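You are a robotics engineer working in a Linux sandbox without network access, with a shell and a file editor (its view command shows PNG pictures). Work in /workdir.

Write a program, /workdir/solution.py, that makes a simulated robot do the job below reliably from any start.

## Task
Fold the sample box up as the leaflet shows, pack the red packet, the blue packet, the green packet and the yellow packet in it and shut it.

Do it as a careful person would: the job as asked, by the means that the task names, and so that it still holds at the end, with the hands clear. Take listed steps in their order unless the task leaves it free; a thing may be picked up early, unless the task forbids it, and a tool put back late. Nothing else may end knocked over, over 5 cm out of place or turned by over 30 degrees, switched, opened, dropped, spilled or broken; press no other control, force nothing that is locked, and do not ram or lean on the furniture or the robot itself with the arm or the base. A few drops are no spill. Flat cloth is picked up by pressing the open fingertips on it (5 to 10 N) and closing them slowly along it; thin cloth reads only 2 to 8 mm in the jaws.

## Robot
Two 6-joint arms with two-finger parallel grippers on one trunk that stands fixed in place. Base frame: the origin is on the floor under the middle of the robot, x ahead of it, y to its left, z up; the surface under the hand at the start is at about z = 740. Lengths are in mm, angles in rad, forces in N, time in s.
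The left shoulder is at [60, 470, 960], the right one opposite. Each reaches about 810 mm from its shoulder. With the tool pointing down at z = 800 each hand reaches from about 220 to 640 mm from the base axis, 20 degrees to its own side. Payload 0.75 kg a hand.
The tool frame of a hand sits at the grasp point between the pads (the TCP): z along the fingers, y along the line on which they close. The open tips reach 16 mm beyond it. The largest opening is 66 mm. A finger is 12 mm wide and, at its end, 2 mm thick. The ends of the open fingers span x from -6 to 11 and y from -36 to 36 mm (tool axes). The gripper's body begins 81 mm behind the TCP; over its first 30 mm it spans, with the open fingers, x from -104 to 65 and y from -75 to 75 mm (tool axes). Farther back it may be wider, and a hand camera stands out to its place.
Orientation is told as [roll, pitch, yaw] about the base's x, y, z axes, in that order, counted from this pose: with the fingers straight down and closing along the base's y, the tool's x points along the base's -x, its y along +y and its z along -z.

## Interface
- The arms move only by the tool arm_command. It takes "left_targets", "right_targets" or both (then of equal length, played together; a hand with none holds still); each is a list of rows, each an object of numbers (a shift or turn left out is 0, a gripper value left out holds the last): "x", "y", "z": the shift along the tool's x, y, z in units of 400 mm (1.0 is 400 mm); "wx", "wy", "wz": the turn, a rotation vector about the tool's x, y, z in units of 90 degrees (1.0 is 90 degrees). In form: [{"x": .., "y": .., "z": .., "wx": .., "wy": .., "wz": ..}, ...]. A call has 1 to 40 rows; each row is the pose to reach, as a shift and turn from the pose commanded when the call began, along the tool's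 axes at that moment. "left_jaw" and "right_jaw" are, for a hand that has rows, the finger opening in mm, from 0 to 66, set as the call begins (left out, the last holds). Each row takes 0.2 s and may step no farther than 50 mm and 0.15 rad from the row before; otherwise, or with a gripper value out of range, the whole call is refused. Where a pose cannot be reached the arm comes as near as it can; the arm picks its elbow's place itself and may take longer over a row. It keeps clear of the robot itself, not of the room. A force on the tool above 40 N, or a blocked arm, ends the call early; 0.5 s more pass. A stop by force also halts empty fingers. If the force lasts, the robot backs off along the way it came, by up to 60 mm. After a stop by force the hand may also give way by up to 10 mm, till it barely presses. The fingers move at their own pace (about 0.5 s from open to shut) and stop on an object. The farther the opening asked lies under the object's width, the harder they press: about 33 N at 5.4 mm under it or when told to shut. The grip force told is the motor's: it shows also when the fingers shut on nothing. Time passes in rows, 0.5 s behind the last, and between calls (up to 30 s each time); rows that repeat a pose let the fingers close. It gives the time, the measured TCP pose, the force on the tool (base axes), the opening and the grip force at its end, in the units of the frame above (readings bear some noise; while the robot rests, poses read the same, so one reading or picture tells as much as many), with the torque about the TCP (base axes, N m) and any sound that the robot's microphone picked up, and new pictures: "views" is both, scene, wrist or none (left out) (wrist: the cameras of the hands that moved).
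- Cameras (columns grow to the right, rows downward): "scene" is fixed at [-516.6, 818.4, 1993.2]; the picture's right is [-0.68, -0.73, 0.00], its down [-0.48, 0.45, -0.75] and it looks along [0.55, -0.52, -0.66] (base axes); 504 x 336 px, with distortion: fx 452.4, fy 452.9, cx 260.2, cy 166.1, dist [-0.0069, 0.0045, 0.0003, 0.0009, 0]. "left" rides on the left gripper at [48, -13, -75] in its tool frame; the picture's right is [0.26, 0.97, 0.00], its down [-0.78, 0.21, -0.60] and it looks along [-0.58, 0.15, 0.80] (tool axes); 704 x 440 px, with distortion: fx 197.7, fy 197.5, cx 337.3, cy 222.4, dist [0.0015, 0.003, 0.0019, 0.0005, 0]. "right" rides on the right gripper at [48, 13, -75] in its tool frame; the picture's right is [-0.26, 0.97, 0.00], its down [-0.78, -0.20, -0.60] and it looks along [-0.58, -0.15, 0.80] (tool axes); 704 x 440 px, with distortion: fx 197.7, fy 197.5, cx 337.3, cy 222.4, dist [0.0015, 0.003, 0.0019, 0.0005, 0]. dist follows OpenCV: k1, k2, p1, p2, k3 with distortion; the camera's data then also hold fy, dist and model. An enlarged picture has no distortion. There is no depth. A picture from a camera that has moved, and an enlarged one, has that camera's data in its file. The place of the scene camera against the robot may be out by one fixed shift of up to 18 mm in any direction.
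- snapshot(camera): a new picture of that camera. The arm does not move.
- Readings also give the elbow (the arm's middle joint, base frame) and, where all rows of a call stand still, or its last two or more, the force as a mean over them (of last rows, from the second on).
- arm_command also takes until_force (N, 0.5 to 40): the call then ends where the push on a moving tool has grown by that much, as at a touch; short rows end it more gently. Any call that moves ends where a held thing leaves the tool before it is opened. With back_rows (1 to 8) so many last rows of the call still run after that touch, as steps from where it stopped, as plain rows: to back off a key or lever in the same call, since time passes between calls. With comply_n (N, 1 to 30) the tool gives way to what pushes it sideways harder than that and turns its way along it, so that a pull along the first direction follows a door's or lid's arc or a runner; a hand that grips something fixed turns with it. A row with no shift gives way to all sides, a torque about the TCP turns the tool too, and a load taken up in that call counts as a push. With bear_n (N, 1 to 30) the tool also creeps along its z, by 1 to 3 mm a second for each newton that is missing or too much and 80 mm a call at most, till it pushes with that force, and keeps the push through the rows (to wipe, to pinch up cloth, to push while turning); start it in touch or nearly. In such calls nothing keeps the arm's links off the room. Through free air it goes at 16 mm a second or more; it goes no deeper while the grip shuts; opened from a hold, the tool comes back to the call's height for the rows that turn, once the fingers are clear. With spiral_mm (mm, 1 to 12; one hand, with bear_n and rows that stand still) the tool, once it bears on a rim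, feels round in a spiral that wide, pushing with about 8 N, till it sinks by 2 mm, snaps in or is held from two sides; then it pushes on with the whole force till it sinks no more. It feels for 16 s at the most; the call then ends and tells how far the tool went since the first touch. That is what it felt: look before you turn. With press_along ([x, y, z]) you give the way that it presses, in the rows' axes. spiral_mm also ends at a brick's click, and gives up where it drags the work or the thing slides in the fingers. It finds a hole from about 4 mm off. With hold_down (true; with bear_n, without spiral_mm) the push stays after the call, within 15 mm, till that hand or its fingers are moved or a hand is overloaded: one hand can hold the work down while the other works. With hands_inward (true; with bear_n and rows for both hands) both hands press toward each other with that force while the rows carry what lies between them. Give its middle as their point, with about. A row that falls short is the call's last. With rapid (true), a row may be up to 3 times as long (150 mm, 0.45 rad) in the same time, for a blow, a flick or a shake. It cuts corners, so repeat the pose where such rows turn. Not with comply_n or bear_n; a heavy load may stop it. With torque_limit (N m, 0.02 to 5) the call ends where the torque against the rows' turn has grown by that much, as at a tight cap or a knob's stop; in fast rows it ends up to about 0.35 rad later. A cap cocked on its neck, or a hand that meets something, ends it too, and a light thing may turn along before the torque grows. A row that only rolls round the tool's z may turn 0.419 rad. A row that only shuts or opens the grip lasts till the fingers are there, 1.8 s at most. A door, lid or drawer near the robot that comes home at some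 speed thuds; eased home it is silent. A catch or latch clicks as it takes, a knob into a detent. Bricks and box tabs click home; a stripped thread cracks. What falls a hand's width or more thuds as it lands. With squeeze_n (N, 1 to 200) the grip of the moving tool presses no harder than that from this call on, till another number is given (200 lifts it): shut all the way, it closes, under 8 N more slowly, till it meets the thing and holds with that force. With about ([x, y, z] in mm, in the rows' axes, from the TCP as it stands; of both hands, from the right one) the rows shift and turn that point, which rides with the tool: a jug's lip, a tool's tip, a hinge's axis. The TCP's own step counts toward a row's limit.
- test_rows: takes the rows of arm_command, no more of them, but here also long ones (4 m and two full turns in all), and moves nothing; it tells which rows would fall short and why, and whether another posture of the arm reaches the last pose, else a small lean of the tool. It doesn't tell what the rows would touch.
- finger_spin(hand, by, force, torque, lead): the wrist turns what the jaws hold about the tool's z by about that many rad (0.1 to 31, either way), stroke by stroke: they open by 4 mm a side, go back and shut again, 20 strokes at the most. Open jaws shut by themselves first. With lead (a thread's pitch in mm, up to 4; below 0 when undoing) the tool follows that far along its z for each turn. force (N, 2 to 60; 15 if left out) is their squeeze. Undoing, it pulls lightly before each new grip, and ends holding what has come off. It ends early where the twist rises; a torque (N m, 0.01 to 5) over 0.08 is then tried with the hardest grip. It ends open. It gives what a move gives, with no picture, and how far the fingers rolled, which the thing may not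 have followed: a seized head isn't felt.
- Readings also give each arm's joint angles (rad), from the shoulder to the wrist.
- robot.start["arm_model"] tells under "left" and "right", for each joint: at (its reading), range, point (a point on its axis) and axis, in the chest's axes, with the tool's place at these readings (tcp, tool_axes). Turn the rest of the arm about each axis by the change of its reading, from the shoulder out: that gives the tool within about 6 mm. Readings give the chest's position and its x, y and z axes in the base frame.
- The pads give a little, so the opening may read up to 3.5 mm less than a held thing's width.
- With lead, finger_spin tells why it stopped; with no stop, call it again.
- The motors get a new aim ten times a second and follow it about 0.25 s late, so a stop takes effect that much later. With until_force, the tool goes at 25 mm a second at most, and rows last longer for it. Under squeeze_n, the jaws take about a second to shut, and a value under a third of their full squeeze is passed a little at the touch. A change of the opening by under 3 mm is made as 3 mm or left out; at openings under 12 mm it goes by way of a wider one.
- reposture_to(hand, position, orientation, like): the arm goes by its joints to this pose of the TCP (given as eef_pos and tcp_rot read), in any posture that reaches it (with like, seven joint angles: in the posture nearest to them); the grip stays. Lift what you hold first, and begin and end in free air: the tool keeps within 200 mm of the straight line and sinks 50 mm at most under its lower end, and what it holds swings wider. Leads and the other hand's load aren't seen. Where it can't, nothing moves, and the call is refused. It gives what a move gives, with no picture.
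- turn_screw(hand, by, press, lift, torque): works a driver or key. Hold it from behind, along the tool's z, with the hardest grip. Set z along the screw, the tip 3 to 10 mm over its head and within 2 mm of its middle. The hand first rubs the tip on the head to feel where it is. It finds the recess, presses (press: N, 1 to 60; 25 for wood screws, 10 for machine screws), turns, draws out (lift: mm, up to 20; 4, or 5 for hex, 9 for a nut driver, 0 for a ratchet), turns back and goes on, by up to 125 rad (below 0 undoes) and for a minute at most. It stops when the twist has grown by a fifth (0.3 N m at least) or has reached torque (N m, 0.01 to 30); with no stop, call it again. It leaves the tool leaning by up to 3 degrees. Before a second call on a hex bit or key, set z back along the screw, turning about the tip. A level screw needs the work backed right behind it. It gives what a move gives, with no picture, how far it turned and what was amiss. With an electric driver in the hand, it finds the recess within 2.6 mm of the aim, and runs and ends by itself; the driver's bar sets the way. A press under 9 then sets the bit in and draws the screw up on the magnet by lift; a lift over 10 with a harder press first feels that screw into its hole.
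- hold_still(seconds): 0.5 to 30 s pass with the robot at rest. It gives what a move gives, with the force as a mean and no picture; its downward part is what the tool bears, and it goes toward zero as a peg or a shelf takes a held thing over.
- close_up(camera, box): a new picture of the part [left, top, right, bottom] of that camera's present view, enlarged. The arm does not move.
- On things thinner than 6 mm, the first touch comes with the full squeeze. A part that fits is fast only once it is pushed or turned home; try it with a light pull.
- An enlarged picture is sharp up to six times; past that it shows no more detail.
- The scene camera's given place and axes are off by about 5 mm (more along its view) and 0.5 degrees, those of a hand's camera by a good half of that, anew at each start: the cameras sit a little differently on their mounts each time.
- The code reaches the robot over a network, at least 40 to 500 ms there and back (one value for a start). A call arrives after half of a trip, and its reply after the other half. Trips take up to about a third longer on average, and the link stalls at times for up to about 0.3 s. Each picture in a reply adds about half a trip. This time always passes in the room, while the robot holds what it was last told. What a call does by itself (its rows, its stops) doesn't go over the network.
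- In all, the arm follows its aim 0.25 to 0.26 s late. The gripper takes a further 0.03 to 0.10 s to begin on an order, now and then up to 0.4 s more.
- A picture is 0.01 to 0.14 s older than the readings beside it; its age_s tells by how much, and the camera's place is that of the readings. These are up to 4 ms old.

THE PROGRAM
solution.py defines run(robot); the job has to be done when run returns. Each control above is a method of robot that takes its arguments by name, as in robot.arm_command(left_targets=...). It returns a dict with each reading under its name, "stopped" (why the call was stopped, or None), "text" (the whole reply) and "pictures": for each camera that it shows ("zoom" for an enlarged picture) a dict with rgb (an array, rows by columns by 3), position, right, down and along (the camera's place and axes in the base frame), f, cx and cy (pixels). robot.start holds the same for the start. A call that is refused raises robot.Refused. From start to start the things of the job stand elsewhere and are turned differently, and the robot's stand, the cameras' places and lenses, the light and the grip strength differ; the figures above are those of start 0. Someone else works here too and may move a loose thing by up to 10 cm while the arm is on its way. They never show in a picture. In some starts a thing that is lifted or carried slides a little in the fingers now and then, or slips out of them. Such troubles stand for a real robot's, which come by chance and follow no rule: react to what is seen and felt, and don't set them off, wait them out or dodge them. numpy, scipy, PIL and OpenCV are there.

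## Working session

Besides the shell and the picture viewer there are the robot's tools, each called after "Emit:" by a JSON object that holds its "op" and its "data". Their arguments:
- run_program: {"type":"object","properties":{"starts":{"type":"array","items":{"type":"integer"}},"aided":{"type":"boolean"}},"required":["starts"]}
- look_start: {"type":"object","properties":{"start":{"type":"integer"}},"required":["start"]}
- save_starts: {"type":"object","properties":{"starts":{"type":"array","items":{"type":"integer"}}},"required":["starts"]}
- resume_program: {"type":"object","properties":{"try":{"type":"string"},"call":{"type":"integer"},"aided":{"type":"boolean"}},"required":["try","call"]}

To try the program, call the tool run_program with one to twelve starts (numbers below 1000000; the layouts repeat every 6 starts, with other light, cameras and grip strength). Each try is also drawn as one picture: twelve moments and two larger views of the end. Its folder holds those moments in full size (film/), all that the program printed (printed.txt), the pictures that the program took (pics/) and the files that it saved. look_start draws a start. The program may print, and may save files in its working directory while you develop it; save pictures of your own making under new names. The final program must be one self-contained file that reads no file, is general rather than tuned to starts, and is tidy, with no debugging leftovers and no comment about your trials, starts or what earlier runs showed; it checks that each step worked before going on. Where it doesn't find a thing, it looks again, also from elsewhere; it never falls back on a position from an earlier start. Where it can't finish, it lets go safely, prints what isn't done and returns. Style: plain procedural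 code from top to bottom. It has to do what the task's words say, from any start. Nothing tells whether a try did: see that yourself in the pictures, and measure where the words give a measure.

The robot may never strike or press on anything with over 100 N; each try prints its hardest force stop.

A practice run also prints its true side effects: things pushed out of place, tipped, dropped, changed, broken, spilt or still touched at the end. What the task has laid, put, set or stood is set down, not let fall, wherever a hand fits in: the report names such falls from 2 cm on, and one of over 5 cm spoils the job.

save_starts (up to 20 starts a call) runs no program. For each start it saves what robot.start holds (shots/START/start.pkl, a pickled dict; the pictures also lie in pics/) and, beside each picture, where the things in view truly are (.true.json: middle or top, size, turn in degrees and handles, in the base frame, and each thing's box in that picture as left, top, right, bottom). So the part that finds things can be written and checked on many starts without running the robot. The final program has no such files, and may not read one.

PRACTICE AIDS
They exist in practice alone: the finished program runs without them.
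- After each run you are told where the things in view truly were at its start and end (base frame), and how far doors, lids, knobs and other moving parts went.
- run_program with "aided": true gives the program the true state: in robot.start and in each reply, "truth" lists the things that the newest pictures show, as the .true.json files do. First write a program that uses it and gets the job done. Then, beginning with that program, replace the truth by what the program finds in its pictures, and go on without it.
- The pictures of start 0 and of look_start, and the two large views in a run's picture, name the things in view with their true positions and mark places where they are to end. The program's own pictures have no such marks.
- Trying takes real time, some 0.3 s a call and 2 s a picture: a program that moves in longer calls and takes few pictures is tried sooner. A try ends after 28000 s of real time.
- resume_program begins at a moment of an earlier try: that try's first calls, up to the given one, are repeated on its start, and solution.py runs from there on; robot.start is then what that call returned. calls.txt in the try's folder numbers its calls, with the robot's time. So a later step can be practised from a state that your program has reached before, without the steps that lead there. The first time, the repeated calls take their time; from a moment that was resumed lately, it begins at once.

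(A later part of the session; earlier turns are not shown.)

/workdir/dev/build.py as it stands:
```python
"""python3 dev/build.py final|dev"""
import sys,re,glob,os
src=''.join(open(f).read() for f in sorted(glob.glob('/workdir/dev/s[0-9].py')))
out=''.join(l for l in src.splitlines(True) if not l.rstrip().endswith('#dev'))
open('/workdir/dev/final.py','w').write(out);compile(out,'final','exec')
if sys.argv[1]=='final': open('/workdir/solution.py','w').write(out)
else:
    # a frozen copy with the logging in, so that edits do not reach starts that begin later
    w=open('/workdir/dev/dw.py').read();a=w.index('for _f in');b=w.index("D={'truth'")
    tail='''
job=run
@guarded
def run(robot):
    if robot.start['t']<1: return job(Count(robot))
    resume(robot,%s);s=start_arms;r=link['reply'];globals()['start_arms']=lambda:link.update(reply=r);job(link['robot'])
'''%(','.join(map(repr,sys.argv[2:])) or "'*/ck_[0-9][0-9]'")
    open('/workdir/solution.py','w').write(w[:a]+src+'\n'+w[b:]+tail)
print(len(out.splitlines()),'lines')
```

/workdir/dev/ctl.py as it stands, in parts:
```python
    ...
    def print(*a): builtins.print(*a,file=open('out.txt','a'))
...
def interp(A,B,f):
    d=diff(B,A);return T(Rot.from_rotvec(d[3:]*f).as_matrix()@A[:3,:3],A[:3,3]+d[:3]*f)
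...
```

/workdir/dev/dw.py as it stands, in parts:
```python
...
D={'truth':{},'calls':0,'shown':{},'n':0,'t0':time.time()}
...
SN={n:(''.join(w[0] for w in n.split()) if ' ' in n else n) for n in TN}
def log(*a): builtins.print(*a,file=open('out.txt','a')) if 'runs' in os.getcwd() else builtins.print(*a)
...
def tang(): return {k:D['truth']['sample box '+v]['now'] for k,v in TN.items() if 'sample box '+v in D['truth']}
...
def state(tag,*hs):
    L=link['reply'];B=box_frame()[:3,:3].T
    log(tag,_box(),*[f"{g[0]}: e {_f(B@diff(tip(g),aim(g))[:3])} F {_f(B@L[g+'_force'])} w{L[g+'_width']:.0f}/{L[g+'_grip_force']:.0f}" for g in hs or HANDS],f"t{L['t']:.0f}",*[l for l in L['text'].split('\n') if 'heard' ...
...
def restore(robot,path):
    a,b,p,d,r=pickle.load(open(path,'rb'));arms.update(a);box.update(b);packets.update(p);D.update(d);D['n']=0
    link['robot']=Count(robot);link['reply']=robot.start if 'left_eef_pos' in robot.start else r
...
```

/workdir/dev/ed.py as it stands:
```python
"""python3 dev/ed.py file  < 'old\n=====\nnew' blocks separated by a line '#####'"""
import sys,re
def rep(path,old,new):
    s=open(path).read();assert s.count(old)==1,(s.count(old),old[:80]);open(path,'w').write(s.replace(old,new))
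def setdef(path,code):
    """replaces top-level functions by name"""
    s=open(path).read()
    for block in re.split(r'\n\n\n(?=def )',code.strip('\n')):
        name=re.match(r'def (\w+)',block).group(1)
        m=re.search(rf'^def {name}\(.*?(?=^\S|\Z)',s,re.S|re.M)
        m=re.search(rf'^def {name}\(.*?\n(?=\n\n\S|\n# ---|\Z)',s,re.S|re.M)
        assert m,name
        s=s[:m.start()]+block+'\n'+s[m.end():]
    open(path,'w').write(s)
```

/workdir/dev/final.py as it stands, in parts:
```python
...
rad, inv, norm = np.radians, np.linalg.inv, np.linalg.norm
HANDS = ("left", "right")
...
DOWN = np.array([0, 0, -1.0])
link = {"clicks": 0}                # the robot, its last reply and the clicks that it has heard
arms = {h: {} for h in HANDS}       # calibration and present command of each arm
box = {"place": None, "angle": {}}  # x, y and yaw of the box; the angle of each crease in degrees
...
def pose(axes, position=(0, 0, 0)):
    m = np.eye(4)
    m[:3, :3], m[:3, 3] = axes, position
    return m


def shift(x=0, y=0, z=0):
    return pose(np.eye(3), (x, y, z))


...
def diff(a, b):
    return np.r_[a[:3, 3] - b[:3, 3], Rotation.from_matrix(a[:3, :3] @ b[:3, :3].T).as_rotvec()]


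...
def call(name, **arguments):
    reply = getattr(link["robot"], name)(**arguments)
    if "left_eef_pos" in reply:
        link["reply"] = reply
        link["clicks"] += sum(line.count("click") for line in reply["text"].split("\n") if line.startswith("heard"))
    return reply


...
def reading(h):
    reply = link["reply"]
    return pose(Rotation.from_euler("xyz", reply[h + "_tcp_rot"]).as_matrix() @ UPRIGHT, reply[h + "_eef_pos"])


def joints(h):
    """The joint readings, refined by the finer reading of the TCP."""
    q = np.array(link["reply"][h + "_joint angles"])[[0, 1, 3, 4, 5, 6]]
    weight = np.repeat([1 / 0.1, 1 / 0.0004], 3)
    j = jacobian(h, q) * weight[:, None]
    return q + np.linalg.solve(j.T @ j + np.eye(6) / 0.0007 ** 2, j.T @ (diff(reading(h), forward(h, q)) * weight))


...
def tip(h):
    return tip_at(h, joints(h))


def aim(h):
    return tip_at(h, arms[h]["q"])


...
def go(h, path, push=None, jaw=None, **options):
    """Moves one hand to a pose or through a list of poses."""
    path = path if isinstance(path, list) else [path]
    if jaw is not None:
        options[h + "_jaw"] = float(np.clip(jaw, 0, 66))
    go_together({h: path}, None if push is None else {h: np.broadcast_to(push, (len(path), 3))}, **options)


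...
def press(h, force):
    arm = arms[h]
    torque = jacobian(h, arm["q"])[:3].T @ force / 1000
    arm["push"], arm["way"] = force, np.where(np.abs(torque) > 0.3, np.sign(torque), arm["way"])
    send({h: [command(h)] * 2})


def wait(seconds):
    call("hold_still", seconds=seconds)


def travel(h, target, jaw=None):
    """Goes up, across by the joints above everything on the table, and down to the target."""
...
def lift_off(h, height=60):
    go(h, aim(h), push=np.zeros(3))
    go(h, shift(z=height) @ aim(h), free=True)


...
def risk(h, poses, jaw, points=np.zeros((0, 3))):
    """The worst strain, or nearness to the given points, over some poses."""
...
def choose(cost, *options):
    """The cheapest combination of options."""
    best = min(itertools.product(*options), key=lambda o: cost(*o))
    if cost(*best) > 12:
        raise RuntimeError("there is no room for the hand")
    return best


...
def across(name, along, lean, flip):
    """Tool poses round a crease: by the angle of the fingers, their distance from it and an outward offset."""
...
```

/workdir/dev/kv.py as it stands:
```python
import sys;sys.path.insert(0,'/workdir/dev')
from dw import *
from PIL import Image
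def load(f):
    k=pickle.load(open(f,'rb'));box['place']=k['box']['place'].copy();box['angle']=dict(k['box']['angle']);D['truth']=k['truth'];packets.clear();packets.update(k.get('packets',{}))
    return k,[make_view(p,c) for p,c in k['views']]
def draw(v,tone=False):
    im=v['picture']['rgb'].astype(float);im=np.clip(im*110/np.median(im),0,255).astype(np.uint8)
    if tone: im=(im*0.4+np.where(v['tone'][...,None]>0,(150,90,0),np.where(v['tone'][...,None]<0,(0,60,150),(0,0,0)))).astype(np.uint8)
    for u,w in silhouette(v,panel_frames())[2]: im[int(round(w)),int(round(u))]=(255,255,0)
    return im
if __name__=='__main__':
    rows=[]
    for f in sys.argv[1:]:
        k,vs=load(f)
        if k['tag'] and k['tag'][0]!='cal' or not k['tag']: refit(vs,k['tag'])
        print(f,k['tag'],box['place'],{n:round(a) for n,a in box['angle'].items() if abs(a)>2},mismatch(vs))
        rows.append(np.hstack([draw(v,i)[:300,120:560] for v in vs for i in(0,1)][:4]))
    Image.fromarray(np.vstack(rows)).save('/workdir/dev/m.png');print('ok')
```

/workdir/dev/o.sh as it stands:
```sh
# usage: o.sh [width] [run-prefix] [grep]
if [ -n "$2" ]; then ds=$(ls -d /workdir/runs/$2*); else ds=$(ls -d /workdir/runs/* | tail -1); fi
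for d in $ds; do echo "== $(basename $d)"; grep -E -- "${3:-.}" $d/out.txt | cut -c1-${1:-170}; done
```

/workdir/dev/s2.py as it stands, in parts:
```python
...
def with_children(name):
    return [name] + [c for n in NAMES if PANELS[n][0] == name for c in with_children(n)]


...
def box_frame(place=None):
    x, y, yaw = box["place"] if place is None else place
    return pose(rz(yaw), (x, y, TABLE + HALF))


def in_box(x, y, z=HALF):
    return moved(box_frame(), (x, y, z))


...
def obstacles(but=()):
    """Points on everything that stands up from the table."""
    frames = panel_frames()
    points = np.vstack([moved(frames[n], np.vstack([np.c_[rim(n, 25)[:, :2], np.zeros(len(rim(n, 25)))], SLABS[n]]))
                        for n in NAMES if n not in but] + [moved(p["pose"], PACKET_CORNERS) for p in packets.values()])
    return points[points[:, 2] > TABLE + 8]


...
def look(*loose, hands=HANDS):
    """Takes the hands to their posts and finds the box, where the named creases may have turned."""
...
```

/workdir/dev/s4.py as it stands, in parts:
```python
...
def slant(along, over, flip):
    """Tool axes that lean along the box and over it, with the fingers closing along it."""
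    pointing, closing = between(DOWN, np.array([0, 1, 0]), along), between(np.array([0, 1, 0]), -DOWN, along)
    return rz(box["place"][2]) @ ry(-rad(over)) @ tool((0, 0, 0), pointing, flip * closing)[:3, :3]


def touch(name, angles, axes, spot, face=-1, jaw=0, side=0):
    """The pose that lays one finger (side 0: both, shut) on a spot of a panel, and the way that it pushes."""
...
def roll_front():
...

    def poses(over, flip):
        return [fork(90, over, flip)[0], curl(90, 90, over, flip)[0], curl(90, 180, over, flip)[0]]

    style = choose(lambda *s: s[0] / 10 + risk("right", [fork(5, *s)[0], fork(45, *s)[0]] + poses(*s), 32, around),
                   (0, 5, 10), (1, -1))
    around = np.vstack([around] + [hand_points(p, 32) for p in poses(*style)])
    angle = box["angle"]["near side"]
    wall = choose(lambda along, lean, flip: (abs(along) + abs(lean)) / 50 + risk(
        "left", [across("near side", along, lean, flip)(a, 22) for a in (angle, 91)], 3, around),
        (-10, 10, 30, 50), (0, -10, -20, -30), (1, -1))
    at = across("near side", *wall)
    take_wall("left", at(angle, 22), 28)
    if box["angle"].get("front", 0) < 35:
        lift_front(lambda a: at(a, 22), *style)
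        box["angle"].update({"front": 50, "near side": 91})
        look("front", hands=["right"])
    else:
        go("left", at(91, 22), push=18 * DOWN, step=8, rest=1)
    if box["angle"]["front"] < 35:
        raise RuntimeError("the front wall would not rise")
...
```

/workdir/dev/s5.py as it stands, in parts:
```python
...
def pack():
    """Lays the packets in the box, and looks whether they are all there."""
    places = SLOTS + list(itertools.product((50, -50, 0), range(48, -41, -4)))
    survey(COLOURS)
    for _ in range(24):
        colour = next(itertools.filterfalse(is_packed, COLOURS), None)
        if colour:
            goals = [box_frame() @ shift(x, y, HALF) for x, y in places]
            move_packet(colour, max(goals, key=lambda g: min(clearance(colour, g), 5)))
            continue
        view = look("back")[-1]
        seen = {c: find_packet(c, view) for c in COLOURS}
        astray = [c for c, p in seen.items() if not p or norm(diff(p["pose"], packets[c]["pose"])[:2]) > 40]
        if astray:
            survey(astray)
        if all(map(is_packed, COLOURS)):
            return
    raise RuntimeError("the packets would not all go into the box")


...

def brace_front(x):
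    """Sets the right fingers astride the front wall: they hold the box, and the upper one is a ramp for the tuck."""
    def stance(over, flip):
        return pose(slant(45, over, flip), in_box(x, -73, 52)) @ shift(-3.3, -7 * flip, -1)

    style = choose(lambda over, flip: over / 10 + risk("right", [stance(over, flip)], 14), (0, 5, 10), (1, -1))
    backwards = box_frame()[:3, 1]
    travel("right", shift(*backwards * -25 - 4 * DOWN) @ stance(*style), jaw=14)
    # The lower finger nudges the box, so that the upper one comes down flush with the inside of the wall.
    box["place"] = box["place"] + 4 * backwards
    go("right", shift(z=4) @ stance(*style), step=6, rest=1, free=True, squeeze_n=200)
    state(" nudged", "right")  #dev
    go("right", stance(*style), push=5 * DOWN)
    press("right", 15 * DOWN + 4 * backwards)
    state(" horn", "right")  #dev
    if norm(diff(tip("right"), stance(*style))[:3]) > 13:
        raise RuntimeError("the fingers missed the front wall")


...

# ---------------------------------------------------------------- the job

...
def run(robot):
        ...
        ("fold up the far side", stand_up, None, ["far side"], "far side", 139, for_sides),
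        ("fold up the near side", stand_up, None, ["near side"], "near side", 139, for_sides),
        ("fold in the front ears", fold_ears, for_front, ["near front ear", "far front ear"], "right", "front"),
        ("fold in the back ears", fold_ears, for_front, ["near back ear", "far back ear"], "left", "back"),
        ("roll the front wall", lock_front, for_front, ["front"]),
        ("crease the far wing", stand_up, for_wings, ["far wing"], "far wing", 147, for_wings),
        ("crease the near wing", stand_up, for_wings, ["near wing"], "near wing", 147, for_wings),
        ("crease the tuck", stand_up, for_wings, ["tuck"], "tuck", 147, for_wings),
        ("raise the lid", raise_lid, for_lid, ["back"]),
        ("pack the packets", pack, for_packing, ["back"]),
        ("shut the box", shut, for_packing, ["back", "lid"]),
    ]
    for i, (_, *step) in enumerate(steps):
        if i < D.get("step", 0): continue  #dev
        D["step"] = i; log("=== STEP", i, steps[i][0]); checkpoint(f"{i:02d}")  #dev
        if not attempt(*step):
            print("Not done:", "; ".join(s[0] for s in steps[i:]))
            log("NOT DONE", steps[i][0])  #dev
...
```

```bash
cd /workdir; cat > /tmp/e.py <<'E'
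import sys;sys.path.insert(0,'/workdir/dev')
from ed import *
rep('dev/s4.py','''    wall = choose(lambda along, lean, flip: (abs(along) + abs(lean)) / 50 + risk(
        "left", [across("near side", along, lean, flip)(a, 22) for a in (angle, 91)], 3, around),
        (-10, 10, 30, 50), (0, -10, -20, -30), (1, -1))
    at = across("near side", *wall)
''','''
    def wall(along, lean, flip):
        """Leaning fingers take the wall farther from its end, so as to miss the ear."""
        return across("near side", along + 0.7 * lean, lean, flip)

    at = wall(*choose(lambda along, lean, flip: (abs(along) + abs(lean)) / 50 + risk(
        "left", [wall(along, lean, flip)(a, 22) for a in (angle, 91)], 3, around),
        (-5, 15, 35, 55), (0, -10, -20, -30), (1, -1)))
''')
rep('dev/s4.py','''    look("back")
    if box["angle"]["back"] < 28:
''','''    look("back", "lid")
    if box["angle"]["back"] < 20 or box["angle"]["back"] + box["angle"]["lid"] < 27:
''')
rep('dev/s5.py','''look("back")[-1]''','''look("back", "lid")[-1]''')
rep('dev/s5.py','''raise_lid, for_lid, ["back"])''','''raise_lid, for_lid, ["back", "lid"])''')
rep('dev/s5.py','''pack, for_packing, ["back"])''','''pack, for_packing, ["back", "lid"])''')
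s=open('dev/s5.py').read()
a=s.index('def brace_front(');b=s.index('# ---------------------------------------------------------------- the job')
s=s[:a]+'''SHUT_X = -10
HORN = 35  #dev


def brace_front():
    """Sets the right fingers astride the front wall: they hold the box, and the upper one is a ramp for the tuck."""
    jaw = 10 / np.cos(rad(HORN))

    def stance(over, flip):
        return pose(slant(HORN, over, flip), in_box(SHUT_X, -73, 52)) @ shift(-3.3, -jaw / 2 * flip, -1)

    style = choose(lambda over, flip: over / 10 + risk("right", [stance(over, flip)], jaw), (0, 5, 10), (1, -1))
    backwards = box_frame()[:3, 1]
    travel("right", shift(*backwards * -25 - 4 * DOWN) @ stance(*style), jaw=jaw)
    # The lower finger nudges the box, so that the upper one comes down flush with the inside of the wall.
    box["place"] = box["place"] + 4 * backwards
    go("right", shift(z=3) @ stance(*style), step=6, rest=1, free=True, squeeze_n=200)
    state(" nudged", "right")  #dev
    go("right", stance(*style), push=5 * DOWN)
    press("right", 15 * DOWN + 4 * backwards)
    state(" horn", "right")  #dev
    if norm(diff(tip("right"), stance(*style))[:3]) > 15:
        raise RuntimeError("the fingers missed the front wall")


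def pusher(angle, style):
    """The pose of the left hand that has the lid at an angle from flat, and the way that it pushes."""
    back, lid = box["angle"]["back"], box["angle"]["lid"]
    share, spot = 0.15 if lid < 8 else 0.35, np.interp(angle, (60, 125), (270, 245))
    if lid > 45:  # a lid that is already bent far is pushed at its crease, so that the back wall rises first
        share, spot = 0.15, np.interp(angle, (150, 156), (150, 245))
    bent = max(angle - 90, lid + (angle - back - lid) * share)
    return touch("lid", {"back": angle - bent, "lid": bent}, slant(*style), (SHUT_X, spot))


def push_lid(angles, style):
    """Returns the angle that the lid has come to."""
    path, inward = zip(*[pusher(a, style) for a in angles])
    pushes = np.interp(angles, (90, 100, 155, 165), (1.8, 3, 3, 6))[:, None] * inward
    go("left", list(path), push=pushes, step=14, rest=1)
    state(f" {angles[-1]:.0f}")  #dev
    return angles[-1] - diff(aim("left"), tip("left"))[:3] @ inward[-1] / 2


def tuck_in(style):
    """Eases the tuck down the ramp of the right finger, backing off a little where it sticks."""
    for patience in (6, 7, 8, 10):
        for end in (150, 156, 161, *range(165, 181, 2)):
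            reached = push_lid([end - 2, end], style)
            if reached > 169:
                return
            if reached < end - patience:
                break
        push_lid(np.linspace(end, min(reached, 156) - 6, 4), style)
    raise RuntimeError("the lid met an obstacle")


def shut():
    """Pushes the lid over with a finger of the left hand, so that the wings and the tuck slide into the box."""
    def opening():
        return box["angle"]["back"] + box["angle"]["lid"]

    tucked, around = opening() > 164, obstacles(with_children("back"))
    if not tucked:
        brace_front()
        if opening() > 110:
            look("back", "lid", hands=["left"])
    start = opening() - 8
    style = choose(lambda *s: (abs(s[0] + 45) + s[1]) / 20 + risk(
        "left", [pusher(a, s)[0] for a in np.linspace(start, 180, 6)], 0, around), (-35, -45, -52), (0, 10, 20), (1, -1))
    first, home = pusher(start, style)[0], pusher(180, style)[0]
    travel("left", shift(*box_frame()[:3, 1] * 30) @ first, jaw=0)
    go("left", first, free=True)
    if not tucked:
        push_lid(np.linspace(start, max(start, 144), 16), style)
        tuck_in(style)
        go("right", aim("right"), push=np.zeros(3))
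        go("right", aim("right") @ shift(z=-40), step=10, free=True)
        state(" horn out")  #dev
    for force in (4, 8, 11, 14, 17, 20):
        go("left", home, push=force * DOWN, step=6, rest=2)
        state(f" home {force}", "left")  #dev
        if tip("left")[2, 3] < home[2, 3] - 7:
            break
    wait(5)
    lift_off("left", 80)
    box["angle"].update(back=89, lid=92)
    look("back", "lid")
    state(" end", "left")  #dev
    if opening() < 164:
        raise RuntimeError("the lid did not stay shut")


'''+s[b:]
open('dev/s5.py','w').write(s)
E
python3 /tmp/e.py; python3 dev/build.py dev '071*/ck_[0-9][0-9]' '070*/ck_[0-9][0-9]'
```

```text
1674 lines
```

Emit:
{"op": "resume_program", "data": {"try": "071_start24", "call": 481, "aided": true}}

```text
start 24: the program ran to its end; ended at 1549 s after 116 calls; force stops 0; side effects: none; picture: runs/072_start24/film.png
truly, at the start (base frame, mm): sample box middle [478.0, 32.0, 741.0], turned -2.0 degrees; red packet middle [391.0, -224.0, 753.0], turned 9.0 degrees; sample box inside top [478.0, 34.0, 743.0], turned -2.0 degrees; blue packet middle [383.0, -301.0, 753.0], turned -2.0 degrees; green packet middle [496.0, -220.0, 753.0], turned 4.0 degrees; yellow packet middle [574.0, -291.0, 753.0], turned -6.0 degrees; sample box left side middle [351.0, 37.0, 741.0], turned to 0.0 degrees (shut 90.0, open 0.0); sample box left back ear middle [356.0, 143.0, 741.0], turned to 0.0 degrees (shut 90.0, open 0.0); sample box left front ear middle [347.0, -70.0, 741.0], turned to -0.0 degrees (shut 90.0, open 0.0); sample box inner wall middle [471.0, -131.0, 741.0], turned to -0.0 degrees (shut 90.0, open 0.0); sample box back wall middle [482.0, 139.0, 741.0], turned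 to -0.0 degrees (shut 90.0, open 0.0); sample box wall top middle [472.0, -103.0, 741.0], turned to -0.0 degrees (shut 90.0, open 0.0); sample box front wall middle [474.0, -75.0, 741.0], turned to -0.0 degrees (shut 90.0, open 0.0); sample box left lid wing middle [370.0, 248.0, 741.0], turned to 0.0 degrees (shut 90.0, open 0.0); sample box lid middle [486.0, 240.0, 741.0], turned to 0.0 degrees (shut 90.0, open 0.0); sample box right side middle [604.0, 27.0, 741.0], turned to 0.0 degrees (shut 90.0, open 0.0)
truly, at the end (base frame, mm): sample box wall top middle [431.0, -94.0, 791.0], turned to 94.0 degrees (shut 90.0, open 0.0); sample box front wall middle [432.0, -97.0, 767.0], turned to 89.5 degrees (shut 90.0, open 0.0); sample box inner wall middle [430.0, -90.0, 766.0], turned to 85.1 degrees (shut 90.0, open 0.0); sample box lid flap middle [429.0, -86.0, 767.0], turned to 86.0 degrees (shut 90.0, open 0.0); sample box lid middle [407.0, -12.0, 790.0], turned to 93.7 degrees (shut 90.0, open 0.0); sample box left side middle [311.0, -48.0, 767.0], turned to 89.7 degrees (shut 90.0, open 0.0); sample box right side middle [506.0, 10.0, 767.0], turned to 89.7 degrees (shut 90.0, open 0.0); sample box back wall middle [385.0, 60.0, 767.0], turned to 87.5 degrees (shut 90.0, open 0.0)
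truly, parts that move: sample box left side turns from 90 (shut) to 0 (open) degrees: 0 at the start, 0 to 137 on the way, 89.7 at the end; sample box left back ear turns from 90 (shut) to 0 (open) degrees: 0 at the start, -3.7 to 141.3 on the way, 89.5 at the end; sample box left front ear turns from 90 (shut) to 0 (open) degrees: -0 at the start, -3.6 to 145.1 on the way, 89.6 at the end; sample box inner wall turns from 90 (shut) to 0 (open) degrees: -0 at the start, -0.2 to 109.9 on the way, 85.1 at the end; sample box back wall turns from 90 (shut) to 0 (open) degrees: -0 at the start, -2.1 to 90.8 on the way, 87.5 at the end; sample box wall top turns from 90 (shut) to 0 (open) degrees: -0 at the start, -0.8 to 98.2 on the way, 94 at the end; sample box front wall turns from 90 (shut) to 0 (open) degrees: -0 at the start, -3.9 to 90.5 on the way, 89.5 at the end; sample box left lid wing turns from 90 (shut) to 0 (open) degrees: 0 at the start, 0 to 145.9 on the way, 87.9 at the end
shut: the lid did not stay shut
shut: the lid met an obstacle
The box is folded, packed and shut.
```

```bash
cd /workdir; sh dev/o.sh 170 072 | sed 's/ w0\/[0-9]*//; s/ t[0-9]*$//' | head -70
```

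```text
== 072_start24
resume /workdir/runs/071_start24/ck_13.pkl -0.7
=== STEP 13 shut the box
checkpoint 13 call 481
  choose brace_front (0, 1) 0.0
 nudged  box 415,-15,15 r: e 2,-1,-0 F -5,-2,1 w12/1
 horn  box 409,-12,16 r: e -4,4,-7 F 5,-0,10 w14/4
  choose shut (-35, 0, 1) 1.1
 144 lid=54 box 409,-12,16 l: e -4,-1,1 F -2,5,2 r: e -5,5,-7 F 4,-2,11 w14/5
 150 lid=60 fw=87 box 409,-12,16 l: e -4,-2,0 F -1,6,2 r: e -5,5,-7 F 4,-2,10 w14/5
 156 lid=65 tuck=92 box 408,-12,16 l: e -4,-1,1 F -2,7,4 r: e -5,5,-8 F 5,-1,10 w14/5
 161 lid=70 tuck=98 nw=87 box 408,-12,16 l: e -4,-2,1 F -1,6,5 r: e -5,5,-8 F 5,-2,11 w14/5
 165 lid=74 tuck=102 box 408,-12,16 l: e -4,-1,-0 F -1,5,6 r: e -5,5,-8 F 4,-2,11 w14/4
 167 lid=78 fw=87 box 408,-12,16 l: e -4,1,-4 F -1,3,3 r: e -5,5,-8 F 4,-2,11 w14/5
 169 lid=80 box 408,-12,16 l: e -5,1,-4 F -1,3,4 r: e -5,5,-8 F 5,-1,11 w14/5
STOP stopped in row 4 (right hand): the held thing left the tool; the commanded pose is now the measured one []
 horn out tuck=95 box 408,-18,16 l: e -7,-1,-3 F -2,4,1 r: e 1,0,5 F 1,1,-2 w12/0
 home 4 lid=87 tuck=92 box 409,-19,16 l: e -5,-2,4 F -2,5,5
 home 8 lid=88 tuck=92 box 409,-19,16 l: e -5,-3,1 F 1,-0,3
 home 11 back=90 lid=92 tuck=89 nw=88 box 407,-17,16 l: e -6,-0,-6 F -2,2,4
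 home 14 lid=92 box 407,-17,16 l: e -6,-0,-7 F -1,1,7
look err -1.0,1.4,0.7 nbe-3 top+2 back-9 | 0.0 | fs=90 lid=62 tuck=86 box 408,-18,16 c509 t1348 r1072 cpu2
 end  box 408,-18,16 l: e 0,0,2 F 2,-2,2 w6/0
MISHAP shut the lid did not stay shut c509
  mishap  box 408,-18,16 l: e 0,0,2 F 2,-2,2 w6/0 r: e 0,-1,9 F 1,0,-2 w7/0
look err -1.1,1.3,0.6 nbe-3 top+2 back-8 | 0.01 |  box 408,-18,16 c511 t1348 r1074 cpu2
  choose brace_front (0, 1) 0.0
 nudged  box 408,-16,16 r: e 2,-1,2 F -6,-3,2 w12/0
 horn front=90 lid=62 box 408,-15,17 r: e 4,0,5 F 4,-6,22 w10/0
look err -1.0,4.0,0.6 nbe-3 top+2 back-8 | 0.03 |  box 408,-15,17 c516 t1361 r1082 cpu3
  choose shut (-45, 0, 1) 1.4
 144 nbe=94 fbe=89 back=77 lid=58 nw=86 box 408,-14,17 l: e 6,-1,3 F -1,6,6 r: e 4,0,5 F 2,-6,22 w10/0
 150 back=82 lid=60 box 408,-14,17 l: e 6,-1,3 F -1,6,6 r: e 4,0,5 F 2,-6,22 w10/0
 156 back=90 lid=64 tuck=90 nw=88 box 408,-14,17 l: e 3,3,-2 F -2,11,4 r: e 4,-0,4 F 2,-6,21 w9/0
 161 lid=64 box 408,-15,17 z745 tilt3 l: e 3,0,8 F -4,19,14 r: e 4,-4,3 F 1,-8,20 w6/0
 165 nfe=91 ffe=91 top=84 inner=95 lid=65 tuck=89 box 410,-16,16 z748 tilt4 l: e 5,-2,16 F -4,22,20 r: e 4,-10,-1 F 1,-10,16 w11/2
 150 ffe=90 nbe=89 top=92 inner=87 back=85 lid=71 tuck=81 box 401,-7,16 l: e -2,-2,1 F 1,-5,-2 r: e -2,4,-3 F 2,-4,16 w13/2
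 150  box 401,-7,16 l: e -1,-0,0 F -1,4,2 r: e -2,4,-3 F 2,-3,15 w13/3
 156 back=87 tuck=82 box 401,-7,16 l: e -0,0,-2 F -2,7,3 r: e -2,4,-3 F 3,-4,15 w13/3
 161 lid=76 tuck=89 box 401,-7,16 l: e -0,-1,-3 F -1,6,2 r: e -2,4,-3 F 3,-3,15 w13/3
 165 lid=73 tuck=94 box 401,-7,16 l: e -0,-2,3 F -2,7,9 r: e -2,4,-3 F 3,-4,14 w13/3
 167 lid=74 tuck=96 box 401,-7,16 l: e -0,-2,4 F -3,10,10 r: e -2,4,-3 F 3,-4,15 w13/2
 169 top=92 inner=87 box 401,-7,16 l: e -0,-2,8 F -4,16,15 r: e -2,4,-3 F 3,-4,14 w12/2
 171 ns=90 top=94 inner=85 box 401,-7,16 z743 tilt1 l: e -0,-3,12 F -4,17,19 r: e -2,3,-3 F 1,-7,16 w12/2
 173  box 401,-7,16 z745 tilt2 l: e 0,-4,17 F -5,18,22 r: e -2,2,-3 F 1,-7,18 w12/1
 150 back=86 lid=79 tuck=91 box 401,-7,16 l: e -1,-1,-2 F 2,-4,-3 r: e -2,4,-3 F 2,-5,14 w13/3
 150  box 401,-7,16 l: e -2,-1,-1 F -1,4,1 r: e -2,4,-3 F 2,-4,15 w13/2
 156  box 401,-7,16 l: e -1,2,-3 F -1,6,0 r: e -2,4,-3 F 2,-4,14 w13/3
 161  box 401,-7,16 l: e -3,2,-5 F -2,4,3 r: e -2,4,-3 F 3,-4,15 w13/2
 165 lid=75 tuck=95 box 401,-7,16 l: e -3,0,-1 F -2,7,7 r: e -2,4,-3 F 2,-4,14 w13/2
 167 lid=74 tuck=96 box 401,-7,16 l: e -3,0,3 F -4,14,12 r: e -2,4,-3 F 2,-4,14 w13/2
 169  box 401,-8,16 z743 tilt1 l: e -3,-0,7 F -5,16,16 r: e -2,3,-3 F 1,-6,16 w12/2
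 171  box 401,-8,16 z744 tilt2 l: e -3,-2,12 F -6,19,18 r: e -1,2,-3 F 1,-6,16 w12/2
 173  box 402,-8,16 z746 tilt3 l: e -2,-4,17 F -6,21,22 r: e -1,-0,-3 F 1,-8,18 w12/2
 150 lid=79 tuck=91 box 402,-8,16 l: e -1,-1,-1 F 2,-4,-3 r: e -2,3,-3 F 2,-5,14 w13/3
 150  box 402,-8,16 l: e -0,0,-1 F -2,4,2 r: e -2,3,-3 F 2,-5,15 w13/2
 156  box 402,-8,16 l: e -2,1,-3 F -2,4,2 r: e -2,3,-3 F 2,-5,15 w13/3
 161  box 402,-8,16 l: e -1,1,-5 F -2,4,2 r: e -2,3,-3 F 2,-5,14 w13/2
 165 lid=74 tuck=96 box 402,-8,16 l: e -1,-1,-1 F -3,6,7 r: e -2,3,-3 F 2,-6,14 w13/3
 167  box 402,-8,16 l: e -1,-0,3 F -3,13,11 r: e -1,3,-3 F 3,-5,14 w12/2
 169  box 402,-8,16 z742 tilt1 l: e -1,-1,7 F -4,17,16 r: e -1,2,-3 F 2,-6,16 w12/2
 171 tuck=96 box 402,-9,16 z743 tilt1 l: e -1,-2,12 F -5,19,19 r: e -1,1,-3 F 1,-6,17 w12/2
 173 lid=74 box 402,-9,16 z745 tilt2 l: e -1,-3,16 F -7,22,21 r: e -1,-0,-3 F -0,-8,17 w12/1
 175  box 403,-9,16 z746 tilt3 l: e -1,-4,20 F -6,22,24 r: e -1,-1,-3 F 0,-10,18 w12/1
 150 lid=79 tuck=91 box 403,-9,16 l: e -1,0,-3 F 2,-5,-3 r: e -1,2,-3 F 2,-5,16 w13/2
MISHAP shut the lid met an obstacle c552
  mishap  box 403,-9,16 l: e -1,0,-3 F 2,-5,-3 r: e -1,2,-3 F 2,-5,16 w13/2
look err -0.5,0.3,0.8 nbe-7 fbe-6 top-12 inner+13 back-4 lid+3 | 0.01 | nfe=90 nbe=87 fbe=87 front=90 back=54 lid=57 tuck=86 nw=86 fw=86 box 399,-3,15 c560 t1449 r1222 cp
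  choose carry ('right', -35, 20, -1) 1.4
  wall back=53 box 397,-1,16 z743 tilt0 r: e 1,1,-1 F -0,-1,-0 w2/24
```

```bash
cd /workdir; sh dev/o.sh 170 072 | sed 's/ w0\/[0-9]*//; s/ t[0-9]*$//' | tail -24; cat > /tmp/t2.py <<'E'
import sys;sys.path.insert(0,'/workdir/dev')
from kv import *
k,vs=load('runs/072_start24/k0509.pkl')
for n,t in k['truth'].items():
    if 'now' in t: print(n,t['now'],t['call'],end=' | ')
fs=sorted(glob.glob('runs/072_start24/k*.pkl'))
rows=[]
for f in (fs[0],fs[-1]):
    k,vs=load(f)
    rows.append(np.hstack([cv2.resize(np.clip(v['picture']['rgb'][y0:y0+170,220:470]*(110/np.median(v['picture']['rgb'])),0,255).astype(np.uint8),None,fx=2.5,fy=2.5,interpolation=cv2.INTER_CUBIC) for v,y0 in zip(vs,(60,60))]))
Image.fromarray(np.vstack(rows)).save('dev/m.png')
E
python3 /tmp/t2.py
```

```text
MISHAP shut the lid met an obstacle c552
  mishap  box 403,-9,16 l: e -1,0,-3 F 2,-5,-3 r: e -1,2,-3 F 2,-5,16 w13/2
look err -0.5,0.3,0.8 nbe-7 fbe-6 top-12 inner+13 back-4 lid+3 | 0.01 | nfe=90 nbe=87 fbe=87 front=90 back=54 lid=57 tuck=86 nw=86 fw=86 box 399,-3,15 c560 t1449 r1222 cp
  choose carry ('right', -35, 20, -1) 1.4
  wall back=53 box 397,-1,16 z743 tilt0 r: e 1,1,-1 F -0,-1,-0 w2/24
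look err -0.6,1.2,0.2 nbe-7 fbe-6 top-12 inner+13 back-3 lid+3 | 0.0 |  box 413,-21,16 c571 t1485 r1241 cpu4
  choose brace_front (0, 1) 0.0
 nudged  box 412,-18,16 r: e 0,-3,-1 F -4,-2,2 w12/0
 horn lid=56 box 408,-14,16 r: e -5,4,-8 F 1,-3,10 w14/4
  choose shut (-45, 0, 1) 1.2
 144 nbe=89 fbe=89 back=84 lid=58 box 408,-14,16 l: e -2,-1,-1 F -1,5,3 r: e -5,4,-8 F 1,-2,10 w14/4
 150 back=89 lid=59 box 408,-14,16 l: e -2,-1,-1 F -2,6,4 r: e -5,4,-8 F 1,-3,10 w14/4
 156 lid=68 tuck=92 nw=88 fw=88 box 408,-14,15 l: e -1,-0,-3 F -3,7,3 r: e -6,4,-8 F 2,-3,10 w14/5
 161 lid=72 tuck=98 box 408,-14,15 l: e -1,-1,-3 F -2,6,5 r: e -6,4,-9 F 2,-3,10 w14/5
 165 lid=78 tuck=101 box 408,-14,15 l: e -2,-1,-5 F -1,4,3 r: e -6,4,-9 F 2,-4,11 w14/5
 167 lid=82 tuck=98 box 408,-14,15 l: e -2,0,-6 F -0,6,2 r: e -6,4,-9 F 2,-3,10 w14/5
STOP stopped in row 4 (right hand): the held thing left the tool; the commanded pose is now the measured one []
 horn out tuck=92 box 409,-19,17 l: e -2,-3,-4 F 0,-2,0 r: e 2,1,7 F 5,1,-4 w12/0
 home 4 lid=90 tuck=89 box 409,-19,17 l: e -1,-2,3 F -1,3,3
 home 8 back=87 lid=92 tuck=87 box 409,-19,17 l: e -1,-1,-2 F -1,2,2
 home 11 lid=95 tuck=86 box 409,-19,17 l: e -1,1,-7 F -1,2,3
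look err -0.8,1.8,0.0 nbe-9 fbe-8 top-12 inner+13 lid-8 fw-2 | 0.01 | lid=94 box 409,-19,17 c597 t1548 r1317 cpu5
 end  box 409,-19,17 l: e -1,0,4 F 3,-3,2 w6/0
DONE
sample box left side 89.5 506 | sample box left back ear 83.5 485 | sample box left front ear 89.6 509 | sample box inner wall 99.4 509 | sample box back wall 90.3 503 | sample box wall top 79.6 509 | sample box front wall 89.5 509 | sample box left lid wing 87.4 509 | sample box lid 62.3 509 | sample box right side 89.5 509 | sample box lid flap 86.4 509 | sample box right lid wing 87.4 509 | sample box right back ear 82.8 485 | sample box right front ear 89.6 509 | 
```

View /workdir/dev/m.png

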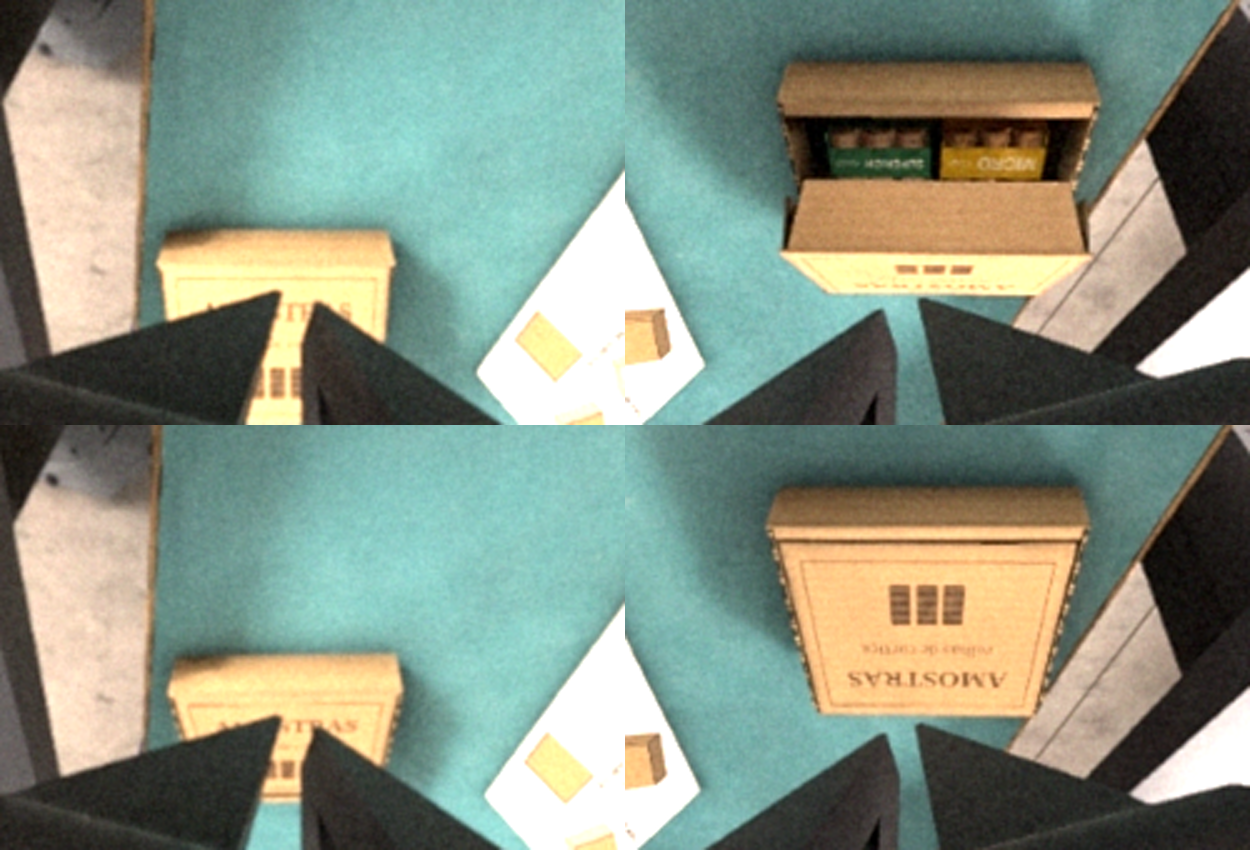

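```bash
cd /workdir; sed -n '495,512p' runs/072_start24/calls.txt | cut -c1-150; grep -h -A12 "horn out" runs/066_start17/out.txt runs/065_start7/out.txt | cut -c1-170 | head -24; grep -h "top=" runs/066_start17/out.txt | tail -2 | cut -c1-120
```

```text
495 1316.3 s arm_command
496 1318.2 s arm_command
497 1319.4 s arm_command
498 1320.3 s arm_command
499 1322.3 s arm_command
500 1323.7 s arm_command
501 1325.1 s arm_command
502 1326.4 s arm_command
503 1332.2 s hold_still
504 1333.1 s arm_command
505 1334.5 s arm_command
506 1340.1 s arm_command
507 1347.5 s arm_command
508 1347.7 s snapshot
509 1348.1 s snapshot
510 1349.1 s snapshot
511 1349.5 s snapshot
512 1356.6 s arm_command
 horn out back=87 lid=90 tuck=109 box 410,-56,16 z754 tilt6 l: e -6,-6,0 F 0,-2,6 w0/6 r: e -10,4,-16 F 7,4,-13 w22/11 t1674
 home 3  box 413,-60,16 z753 tilt6 l: e -4,-10,15 F -3,1,9 w0/6 t1676
 home 5  box 414,-62,16 z753 tilt7 l: e -4,-11,14 F -2,-1,9 w0/6 t1677
STOP stopped in row 3 (right hand): the held thing left the tool; the commanded pose is now the measured one []
 home 7 top=88 inner=91 lid=93 tuck=87 fw=88 box 411,-52,15 l: e -1,0,-2 F 3,-6,-4 w0/6 t1682
look err 0.1,-0.5,0.3 nbe-3 top-8 inner+9 lid-4 tuck-6 nw-2 | 0.0 |  box 411,-52,15 c612 t1707 r1525 cpu23
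 end  box 411,-52,15 l: e -2,1,5 F 3,-2,2 w6/0 t1707
DONE
--
 horn out back=87 lid=88 tuck=91 box 406,-28,15 l: e -4,1,-6 F -2,3,-0 w0/4 r: e 2,1,7 F 5,1,-2 w17/0 t1514
 home back=88 lid=93 tuck=87 nw=88 fw=88 box 405,-28,15 l: e -3,1,-5 F 1,-3,5 w0/4 t1516
 off lid=95 tuck=85 box 405,-28,15 l: e 0,-2,10 F -0,0,-3 w0/4 t1532
look err -0.1,1.2,-0.2 nbe-6 fbe-2 front-2 top-8 inner+9 back+2 lid-4 | 0.04 |  box 405,-28,15 c540 t1544 r235 cpu3
 end  box 405,-28,15 l: e 0,2,1 F 1,-3,1 w6/0 t1556
 166 top=89 inner=90 lid=73 tuck=101 box 410,-25,15 l: e -0,-2,3 F -1,5,9 w0/6 r: e -1,1,-5 F 5,-3,12 w18/10 t1669
 home 7 top=88 inner=91 lid=93 tuck=87 fw=88 box 411,-52,15 l: e -1,0,-2 F 3,-6,-4 w0/6 t1682
```

```bash
cd /workdir; cat > solution.py <<'E'
import sys;sys.path.insert(0,'/workdir/dev')
from dw import *
@guarded
def run(robot):
    restore(robot,'/workdir/runs/071_start24/ck_13.pkl')
    for h in HANDS:
        arms[h]['q']=joints(h);arms[h]['push']=np.zeros(3)
    def show(tag):
        t=tang();log(tag,*[f"{SN[n]}={t[n]:.1f}" for n in('back','lid','tuck','near wing','far wing','near side','front','top','inner','near back ear')],f"z{tip('left')[2,3]-740:.1f}",link['reply']['left_force'],'age',D['calls']-D['truth']['sample box back wall']['call'],[l for l in link['reply']['text'].split('\n') if 'heard' in l])
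    call('snapshot',camera='scene');wait(0.5);show('start')
    for i in range(3): wait(5);show('wait')
    for i in range(16):
        r=call('arm_command',left_targets=[dict(zip('xyz',(reading('left')[:3,:3].T@[0,0,3/400]).tolist()))]*2);show('up')
E
```

```text
(no output)
```

Emit:
{"op": "resume_program", "data": {"try": "072_start24", "call": 502, "aided": true}}

```text
start 24: the program ran to its end; ended at 1364 s after 21 calls; force stops 0; side effects: none; picture: runs/073_start24/film.png
truly, at the start (base frame, mm): sample box middle [478.0, 32.0, 741.0], turned -2.0 degrees; red packet middle [391.0, -224.0, 753.0], turned 9.0 degrees; sample box inside top [478.0, 34.0, 743.0], turned -2.0 degrees; blue packet middle [383.0, -301.0, 753.0], turned -2.0 degrees; green packet middle [496.0, -220.0, 753.0], turned 4.0 degrees; yellow packet middle [574.0, -291.0, 753.0], turned -6.0 degrees; sample box left side middle [351.0, 37.0, 741.0], turned to 0.0 degrees (shut 90.0, open 0.0); sample box left back ear middle [356.0, 143.0, 741.0], turned to 0.0 degrees (shut 90.0, open 0.0); sample box left front ear middle [347.0, -70.0, 741.0], turned to -0.0 degrees (shut 90.0, open 0.0); sample box inner wall middle [471.0, -131.0, 741.0], turned to -0.0 degrees (shut 90.0, open 0.0); sample box back wall middle [482.0, 139.0, 741.0], turned to -0.0 degrees (shut 90.0, open 0.0); sample box wall top middle [472.0, -103.0, 741.0], turned to -0.0 degrees (shut 90.0, open 0.0); sample box front wall middle [474.0, -75.0, 741.0], turned to -0.0 degrees (shut 90.0, open 0.0); sample box left lid wing middle [370.0, 248.0, 741.0], turned to 0.0 degrees (shut 90.0, open 0.0); sample box lid middle [486.0, 240.0, 741.0], turned to 0.0 degrees (shut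 90.0, open 0.0); sample box right side middle [604.0, 27.0, 741.0], turned to 0.0 degrees (shut 90.0, open 0.0)
truly, at the end (base frame, mm): sample box middle [405.0, -15.0, 741.0], turned 16.0 degrees; red packet middle [436.0, 29.0, 756.0], turned 15.0 degrees; sample box inside top [405.0, -13.0, 743.0], turned 16.0 degrees; blue packet middle [355.0, 7.0, 756.0], turned 17.0 degrees; green packet middle [453.0, -28.0, 756.0], turned 16.0 degrees; yellow packet middle [372.0, -52.0, 756.0], turned 16.0 degrees; sample box lid middle [404.0, -10.0, 788.0], turned to 92.9 degrees (shut 90.0, open 0.0); sample box wall top middle [427.0, -90.0, 792.0], turned to 79.7 degrees (shut 90.0, open 0.0); sample box lid flap middle [425.0, -83.0, 764.0], turned to 87.2 degrees (shut 90.0, open 0.0); sample box inner wall middle [426.0, -87.0, 768.0], turned to 99.4 degrees (shut 90.0, open 0.0); sample box front wall middle [428.0, -94.0, 767.0], turned to 89.5 degrees (shut 90.0, open 0.0); sample box left lid wing middle [311.0, -39.0, 769.0], turned to 87.9 degrees (shut 90.0, open 0.0); sample box back wall middle [383.0, 64.0, 767.0], turned to 89.5 degrees (shut 90.0, open 0.0); sample box left side middle [308.0, -43.0, 767.0], turned to 89.5 degrees (shut 90.0, open 0.0); sample box right lid wing middle [498.0, 15.0, 769.0], turned to 87.9 degrees (shut 90.0, open 0.0); sample box right side middle [503.0, 13.0, 767.0], turned to 89.5 degrees (shut 90.0, open 0.0)
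truly, parts that move: sample box left side turns from 90 (shut) to 0 (open) degrees: 0 at the start, 0 to 89.5 on the way, 89.5 at the end; sample box left back ear turns from 90 (shut) to 0 (open) degrees: 0 at the start, 0 to 83.5 on the way, 83.5 at the end; sample box left front ear turns from 90 (shut) to 0 (open) degrees: -0 at the start, -0 to -0 on the way, -0 at the end; sample box inner wall turns from 90 (shut) to 0 (open) degrees: -0 at the start, -0 to 99.5 on the way, 99.4 at the end; sample box back wall turns from 90 (shut) to 0 (open) degrees: -0 at the start, -0 to 90.5 on the way, 89.5 at the end; sample box wall top turns from 90 (shut) to 0 (open) degrees: -0 at the start, -0 to 79.7 on the way, 79.7 at the end; sample box front wall turns from 90 (shut) to 0 (open) degrees: -0 at the start, -0 to 89.6 on the way, 89.5 at the end; sample box left lid wing turns from 90 (shut) to 0 (open) degrees: 0 at the start, 0 to 87.9 on the way, 87.9 at the end
```

```bash
cd /workdir; sh dev/o.sh 170 073
```

```text
== 073_start24
start back=90.2 lid=92.2 tuck=88.0 nw=87.9 fw=87.9 ns=89.5 front=89.5 top=79.6 inner=99.4 nbe=83.5 z48.4 [-1.7, 1.3, 7.4] age 0 []
wait back=90.4 lid=92.1 tuck=88.2 nw=87.9 fw=87.9 ns=89.5 front=89.5 top=79.6 inner=99.4 nbe=83.5 z48.4 [-1.2, 1.5, 7.6] age 0 []
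wait back=90.4 lid=92.1 tuck=88.2 nw=87.9 fw=87.9 ns=89.5 front=89.5 top=79.6 inner=99.4 nbe=83.5 z48.4 [-0.8, 1.1, 7.3] age 0 []
wait back=90.4 lid=92.1 tuck=88.2 nw=87.9 fw=87.9 ns=89.5 front=89.5 top=79.6 inner=99.4 nbe=83.5 z48.4 [0.0, 2.0, 7.0] age 0 []
up back=90.4 lid=92.1 tuck=88.2 nw=87.9 fw=87.9 ns=89.5 front=89.5 top=79.6 inner=99.4 nbe=83.5 z48.4 [-0.4, 0.8, 6.7] age 0 []
up back=90.0 lid=92.5 tuck=87.7 nw=87.9 fw=87.9 ns=89.5 front=89.5 top=79.6 inner=99.4 nbe=83.5 z48.6 [0.7, -0.8, 3.8] age 0 []
up back=89.8 lid=92.7 tuck=87.5 nw=87.9 fw=87.9 ns=89.5 front=89.5 top=79.6 inner=99.4 nbe=83.5 z48.6 [1.8, -2.1, 2.9] age 0 []
up back=89.7 lid=92.8 tuck=87.3 nw=87.9 fw=87.9 ns=89.5 front=89.5 top=79.7 inner=99.4 nbe=83.5 z48.7 [2.3, -1.5, 1.3] age 0 []
up back=89.6 lid=92.9 tuck=87.2 nw=87.9 fw=87.9 ns=89.5 front=89.5 top=79.7 inner=99.4 nbe=83.5 z48.7 [0.8, -0.5, 1.5] age 0 []
up back=89.6 lid=92.9 tuck=87.2 nw=87.9 fw=87.9 ns=89.5 front=89.5 top=79.7 inner=99.4 nbe=83.5 z48.6 [1.3, -2.3, -0.7] age 0 []
up back=89.5 lid=92.9 tuck=87.2 nw=87.9 fw=87.9 ns=89.5 front=89.5 top=79.7 inner=99.4 nbe=83.5 z48.8 [2.9, -2.8, -0.5] age 0 []
up back=89.5 lid=93.0 tuck=87.2 nw=87.9 fw=87.9 ns=89.5 front=89.5 top=79.7 inner=99.4 nbe=83.5 z49.0 [2.8, -2.9, -2.9] age 0 []
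up back=89.5 lid=92.9 tuck=87.2 nw=87.9 fw=87.9 ns=89.5 front=89.5 top=79.7 inner=99.4 nbe=83.5 z49.0 [2.7, -3.5, -2.4] age 0 []
up back=89.5 lid=92.9 tuck=87.2 nw=87.9 fw=87.9 ns=89.5 front=89.5 top=79.7 inner=99.4 nbe=83.5 z51.0 [3.3, -3.4, -2.8] age 0 []
up back=89.5 lid=92.9 tuck=87.2 nw=87.9 fw=87.9 ns=89.5 front=89.5 top=79.7 inner=99.4 nbe=83.5 z54.4 [3.6, -4.2, -2.9] age 0 []
up back=89.5 lid=92.9 tuck=87.2 nw=87.9 fw=87.9 ns=89.5 front=89.5 top=79.7 inner=99.4 nbe=83.5 z57.8 [3.4, -3.5, -2.8] age 0 []
up back=89.5 lid=92.9 tuck=87.2 nw=87.9 fw=87.9 ns=89.5 front=89.5 top=79.7 inner=99.4 nbe=83.5 z60.7 [2.5, -3.5, -2.9] age 0 []
up back=89.5 lid=92.9 tuck=87.2 nw=87.9 fw=87.9 ns=89.5 front=89.5 top=79.7 inner=99.4 nbe=83.5 z63.0 [2.4, -3.3, -3.2] age 0 []
up back=89.5 lid=92.9 tuck=87.2 nw=87.9 fw=87.9 ns=89.5 front=89.5 top=79.7 inner=99.4 nbe=83.5 z66.1 [4.1, -3.0, -3.5] age 0 []
up back=89.5 lid=92.9 tuck=87.2 nw=87.9 fw=87.9 ns=89.5 front=89.5 top=79.7 inner=99.4 nbe=83.5 z68.7 [2.8, -3.2, -3.6] age 0 []
```

```bash
cd /workdir; cat > solution.py <<'E'
import sys;sys.path.insert(0,'/workdir/dev')
from dw import *
@guarded
def run(robot):
    restore(robot,'/workdir/runs/071_start24/ck_13.pkl')
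    def show(tag):
        t=tang();log(tag,*[f"{SN[n]}={t[n]:.1f}" for n in('back','lid','tuck','near wing','far wing','near side')],f"z{tip('left')[2,3]-740:.1f}",link['reply']['left_force'],'age',D['calls']-D['truth']['sample box back wall']['call'],[l for l in link['reply']['text'].split('\n') if 'heard' in l])
    def up(d,n=1): call('arm_command',left_targets=[dict(zip('xyz',(reading('left')[:3,:3].T@[0,0,d/400]).tolist()))]*n)
    call('snapshot',camera='scene');wait(0.5);show('start')
    for i in range(14): up(5,1);show('up')
    for i in range(3): wait(10);show('wait')
E
```

```text
(no output)
```

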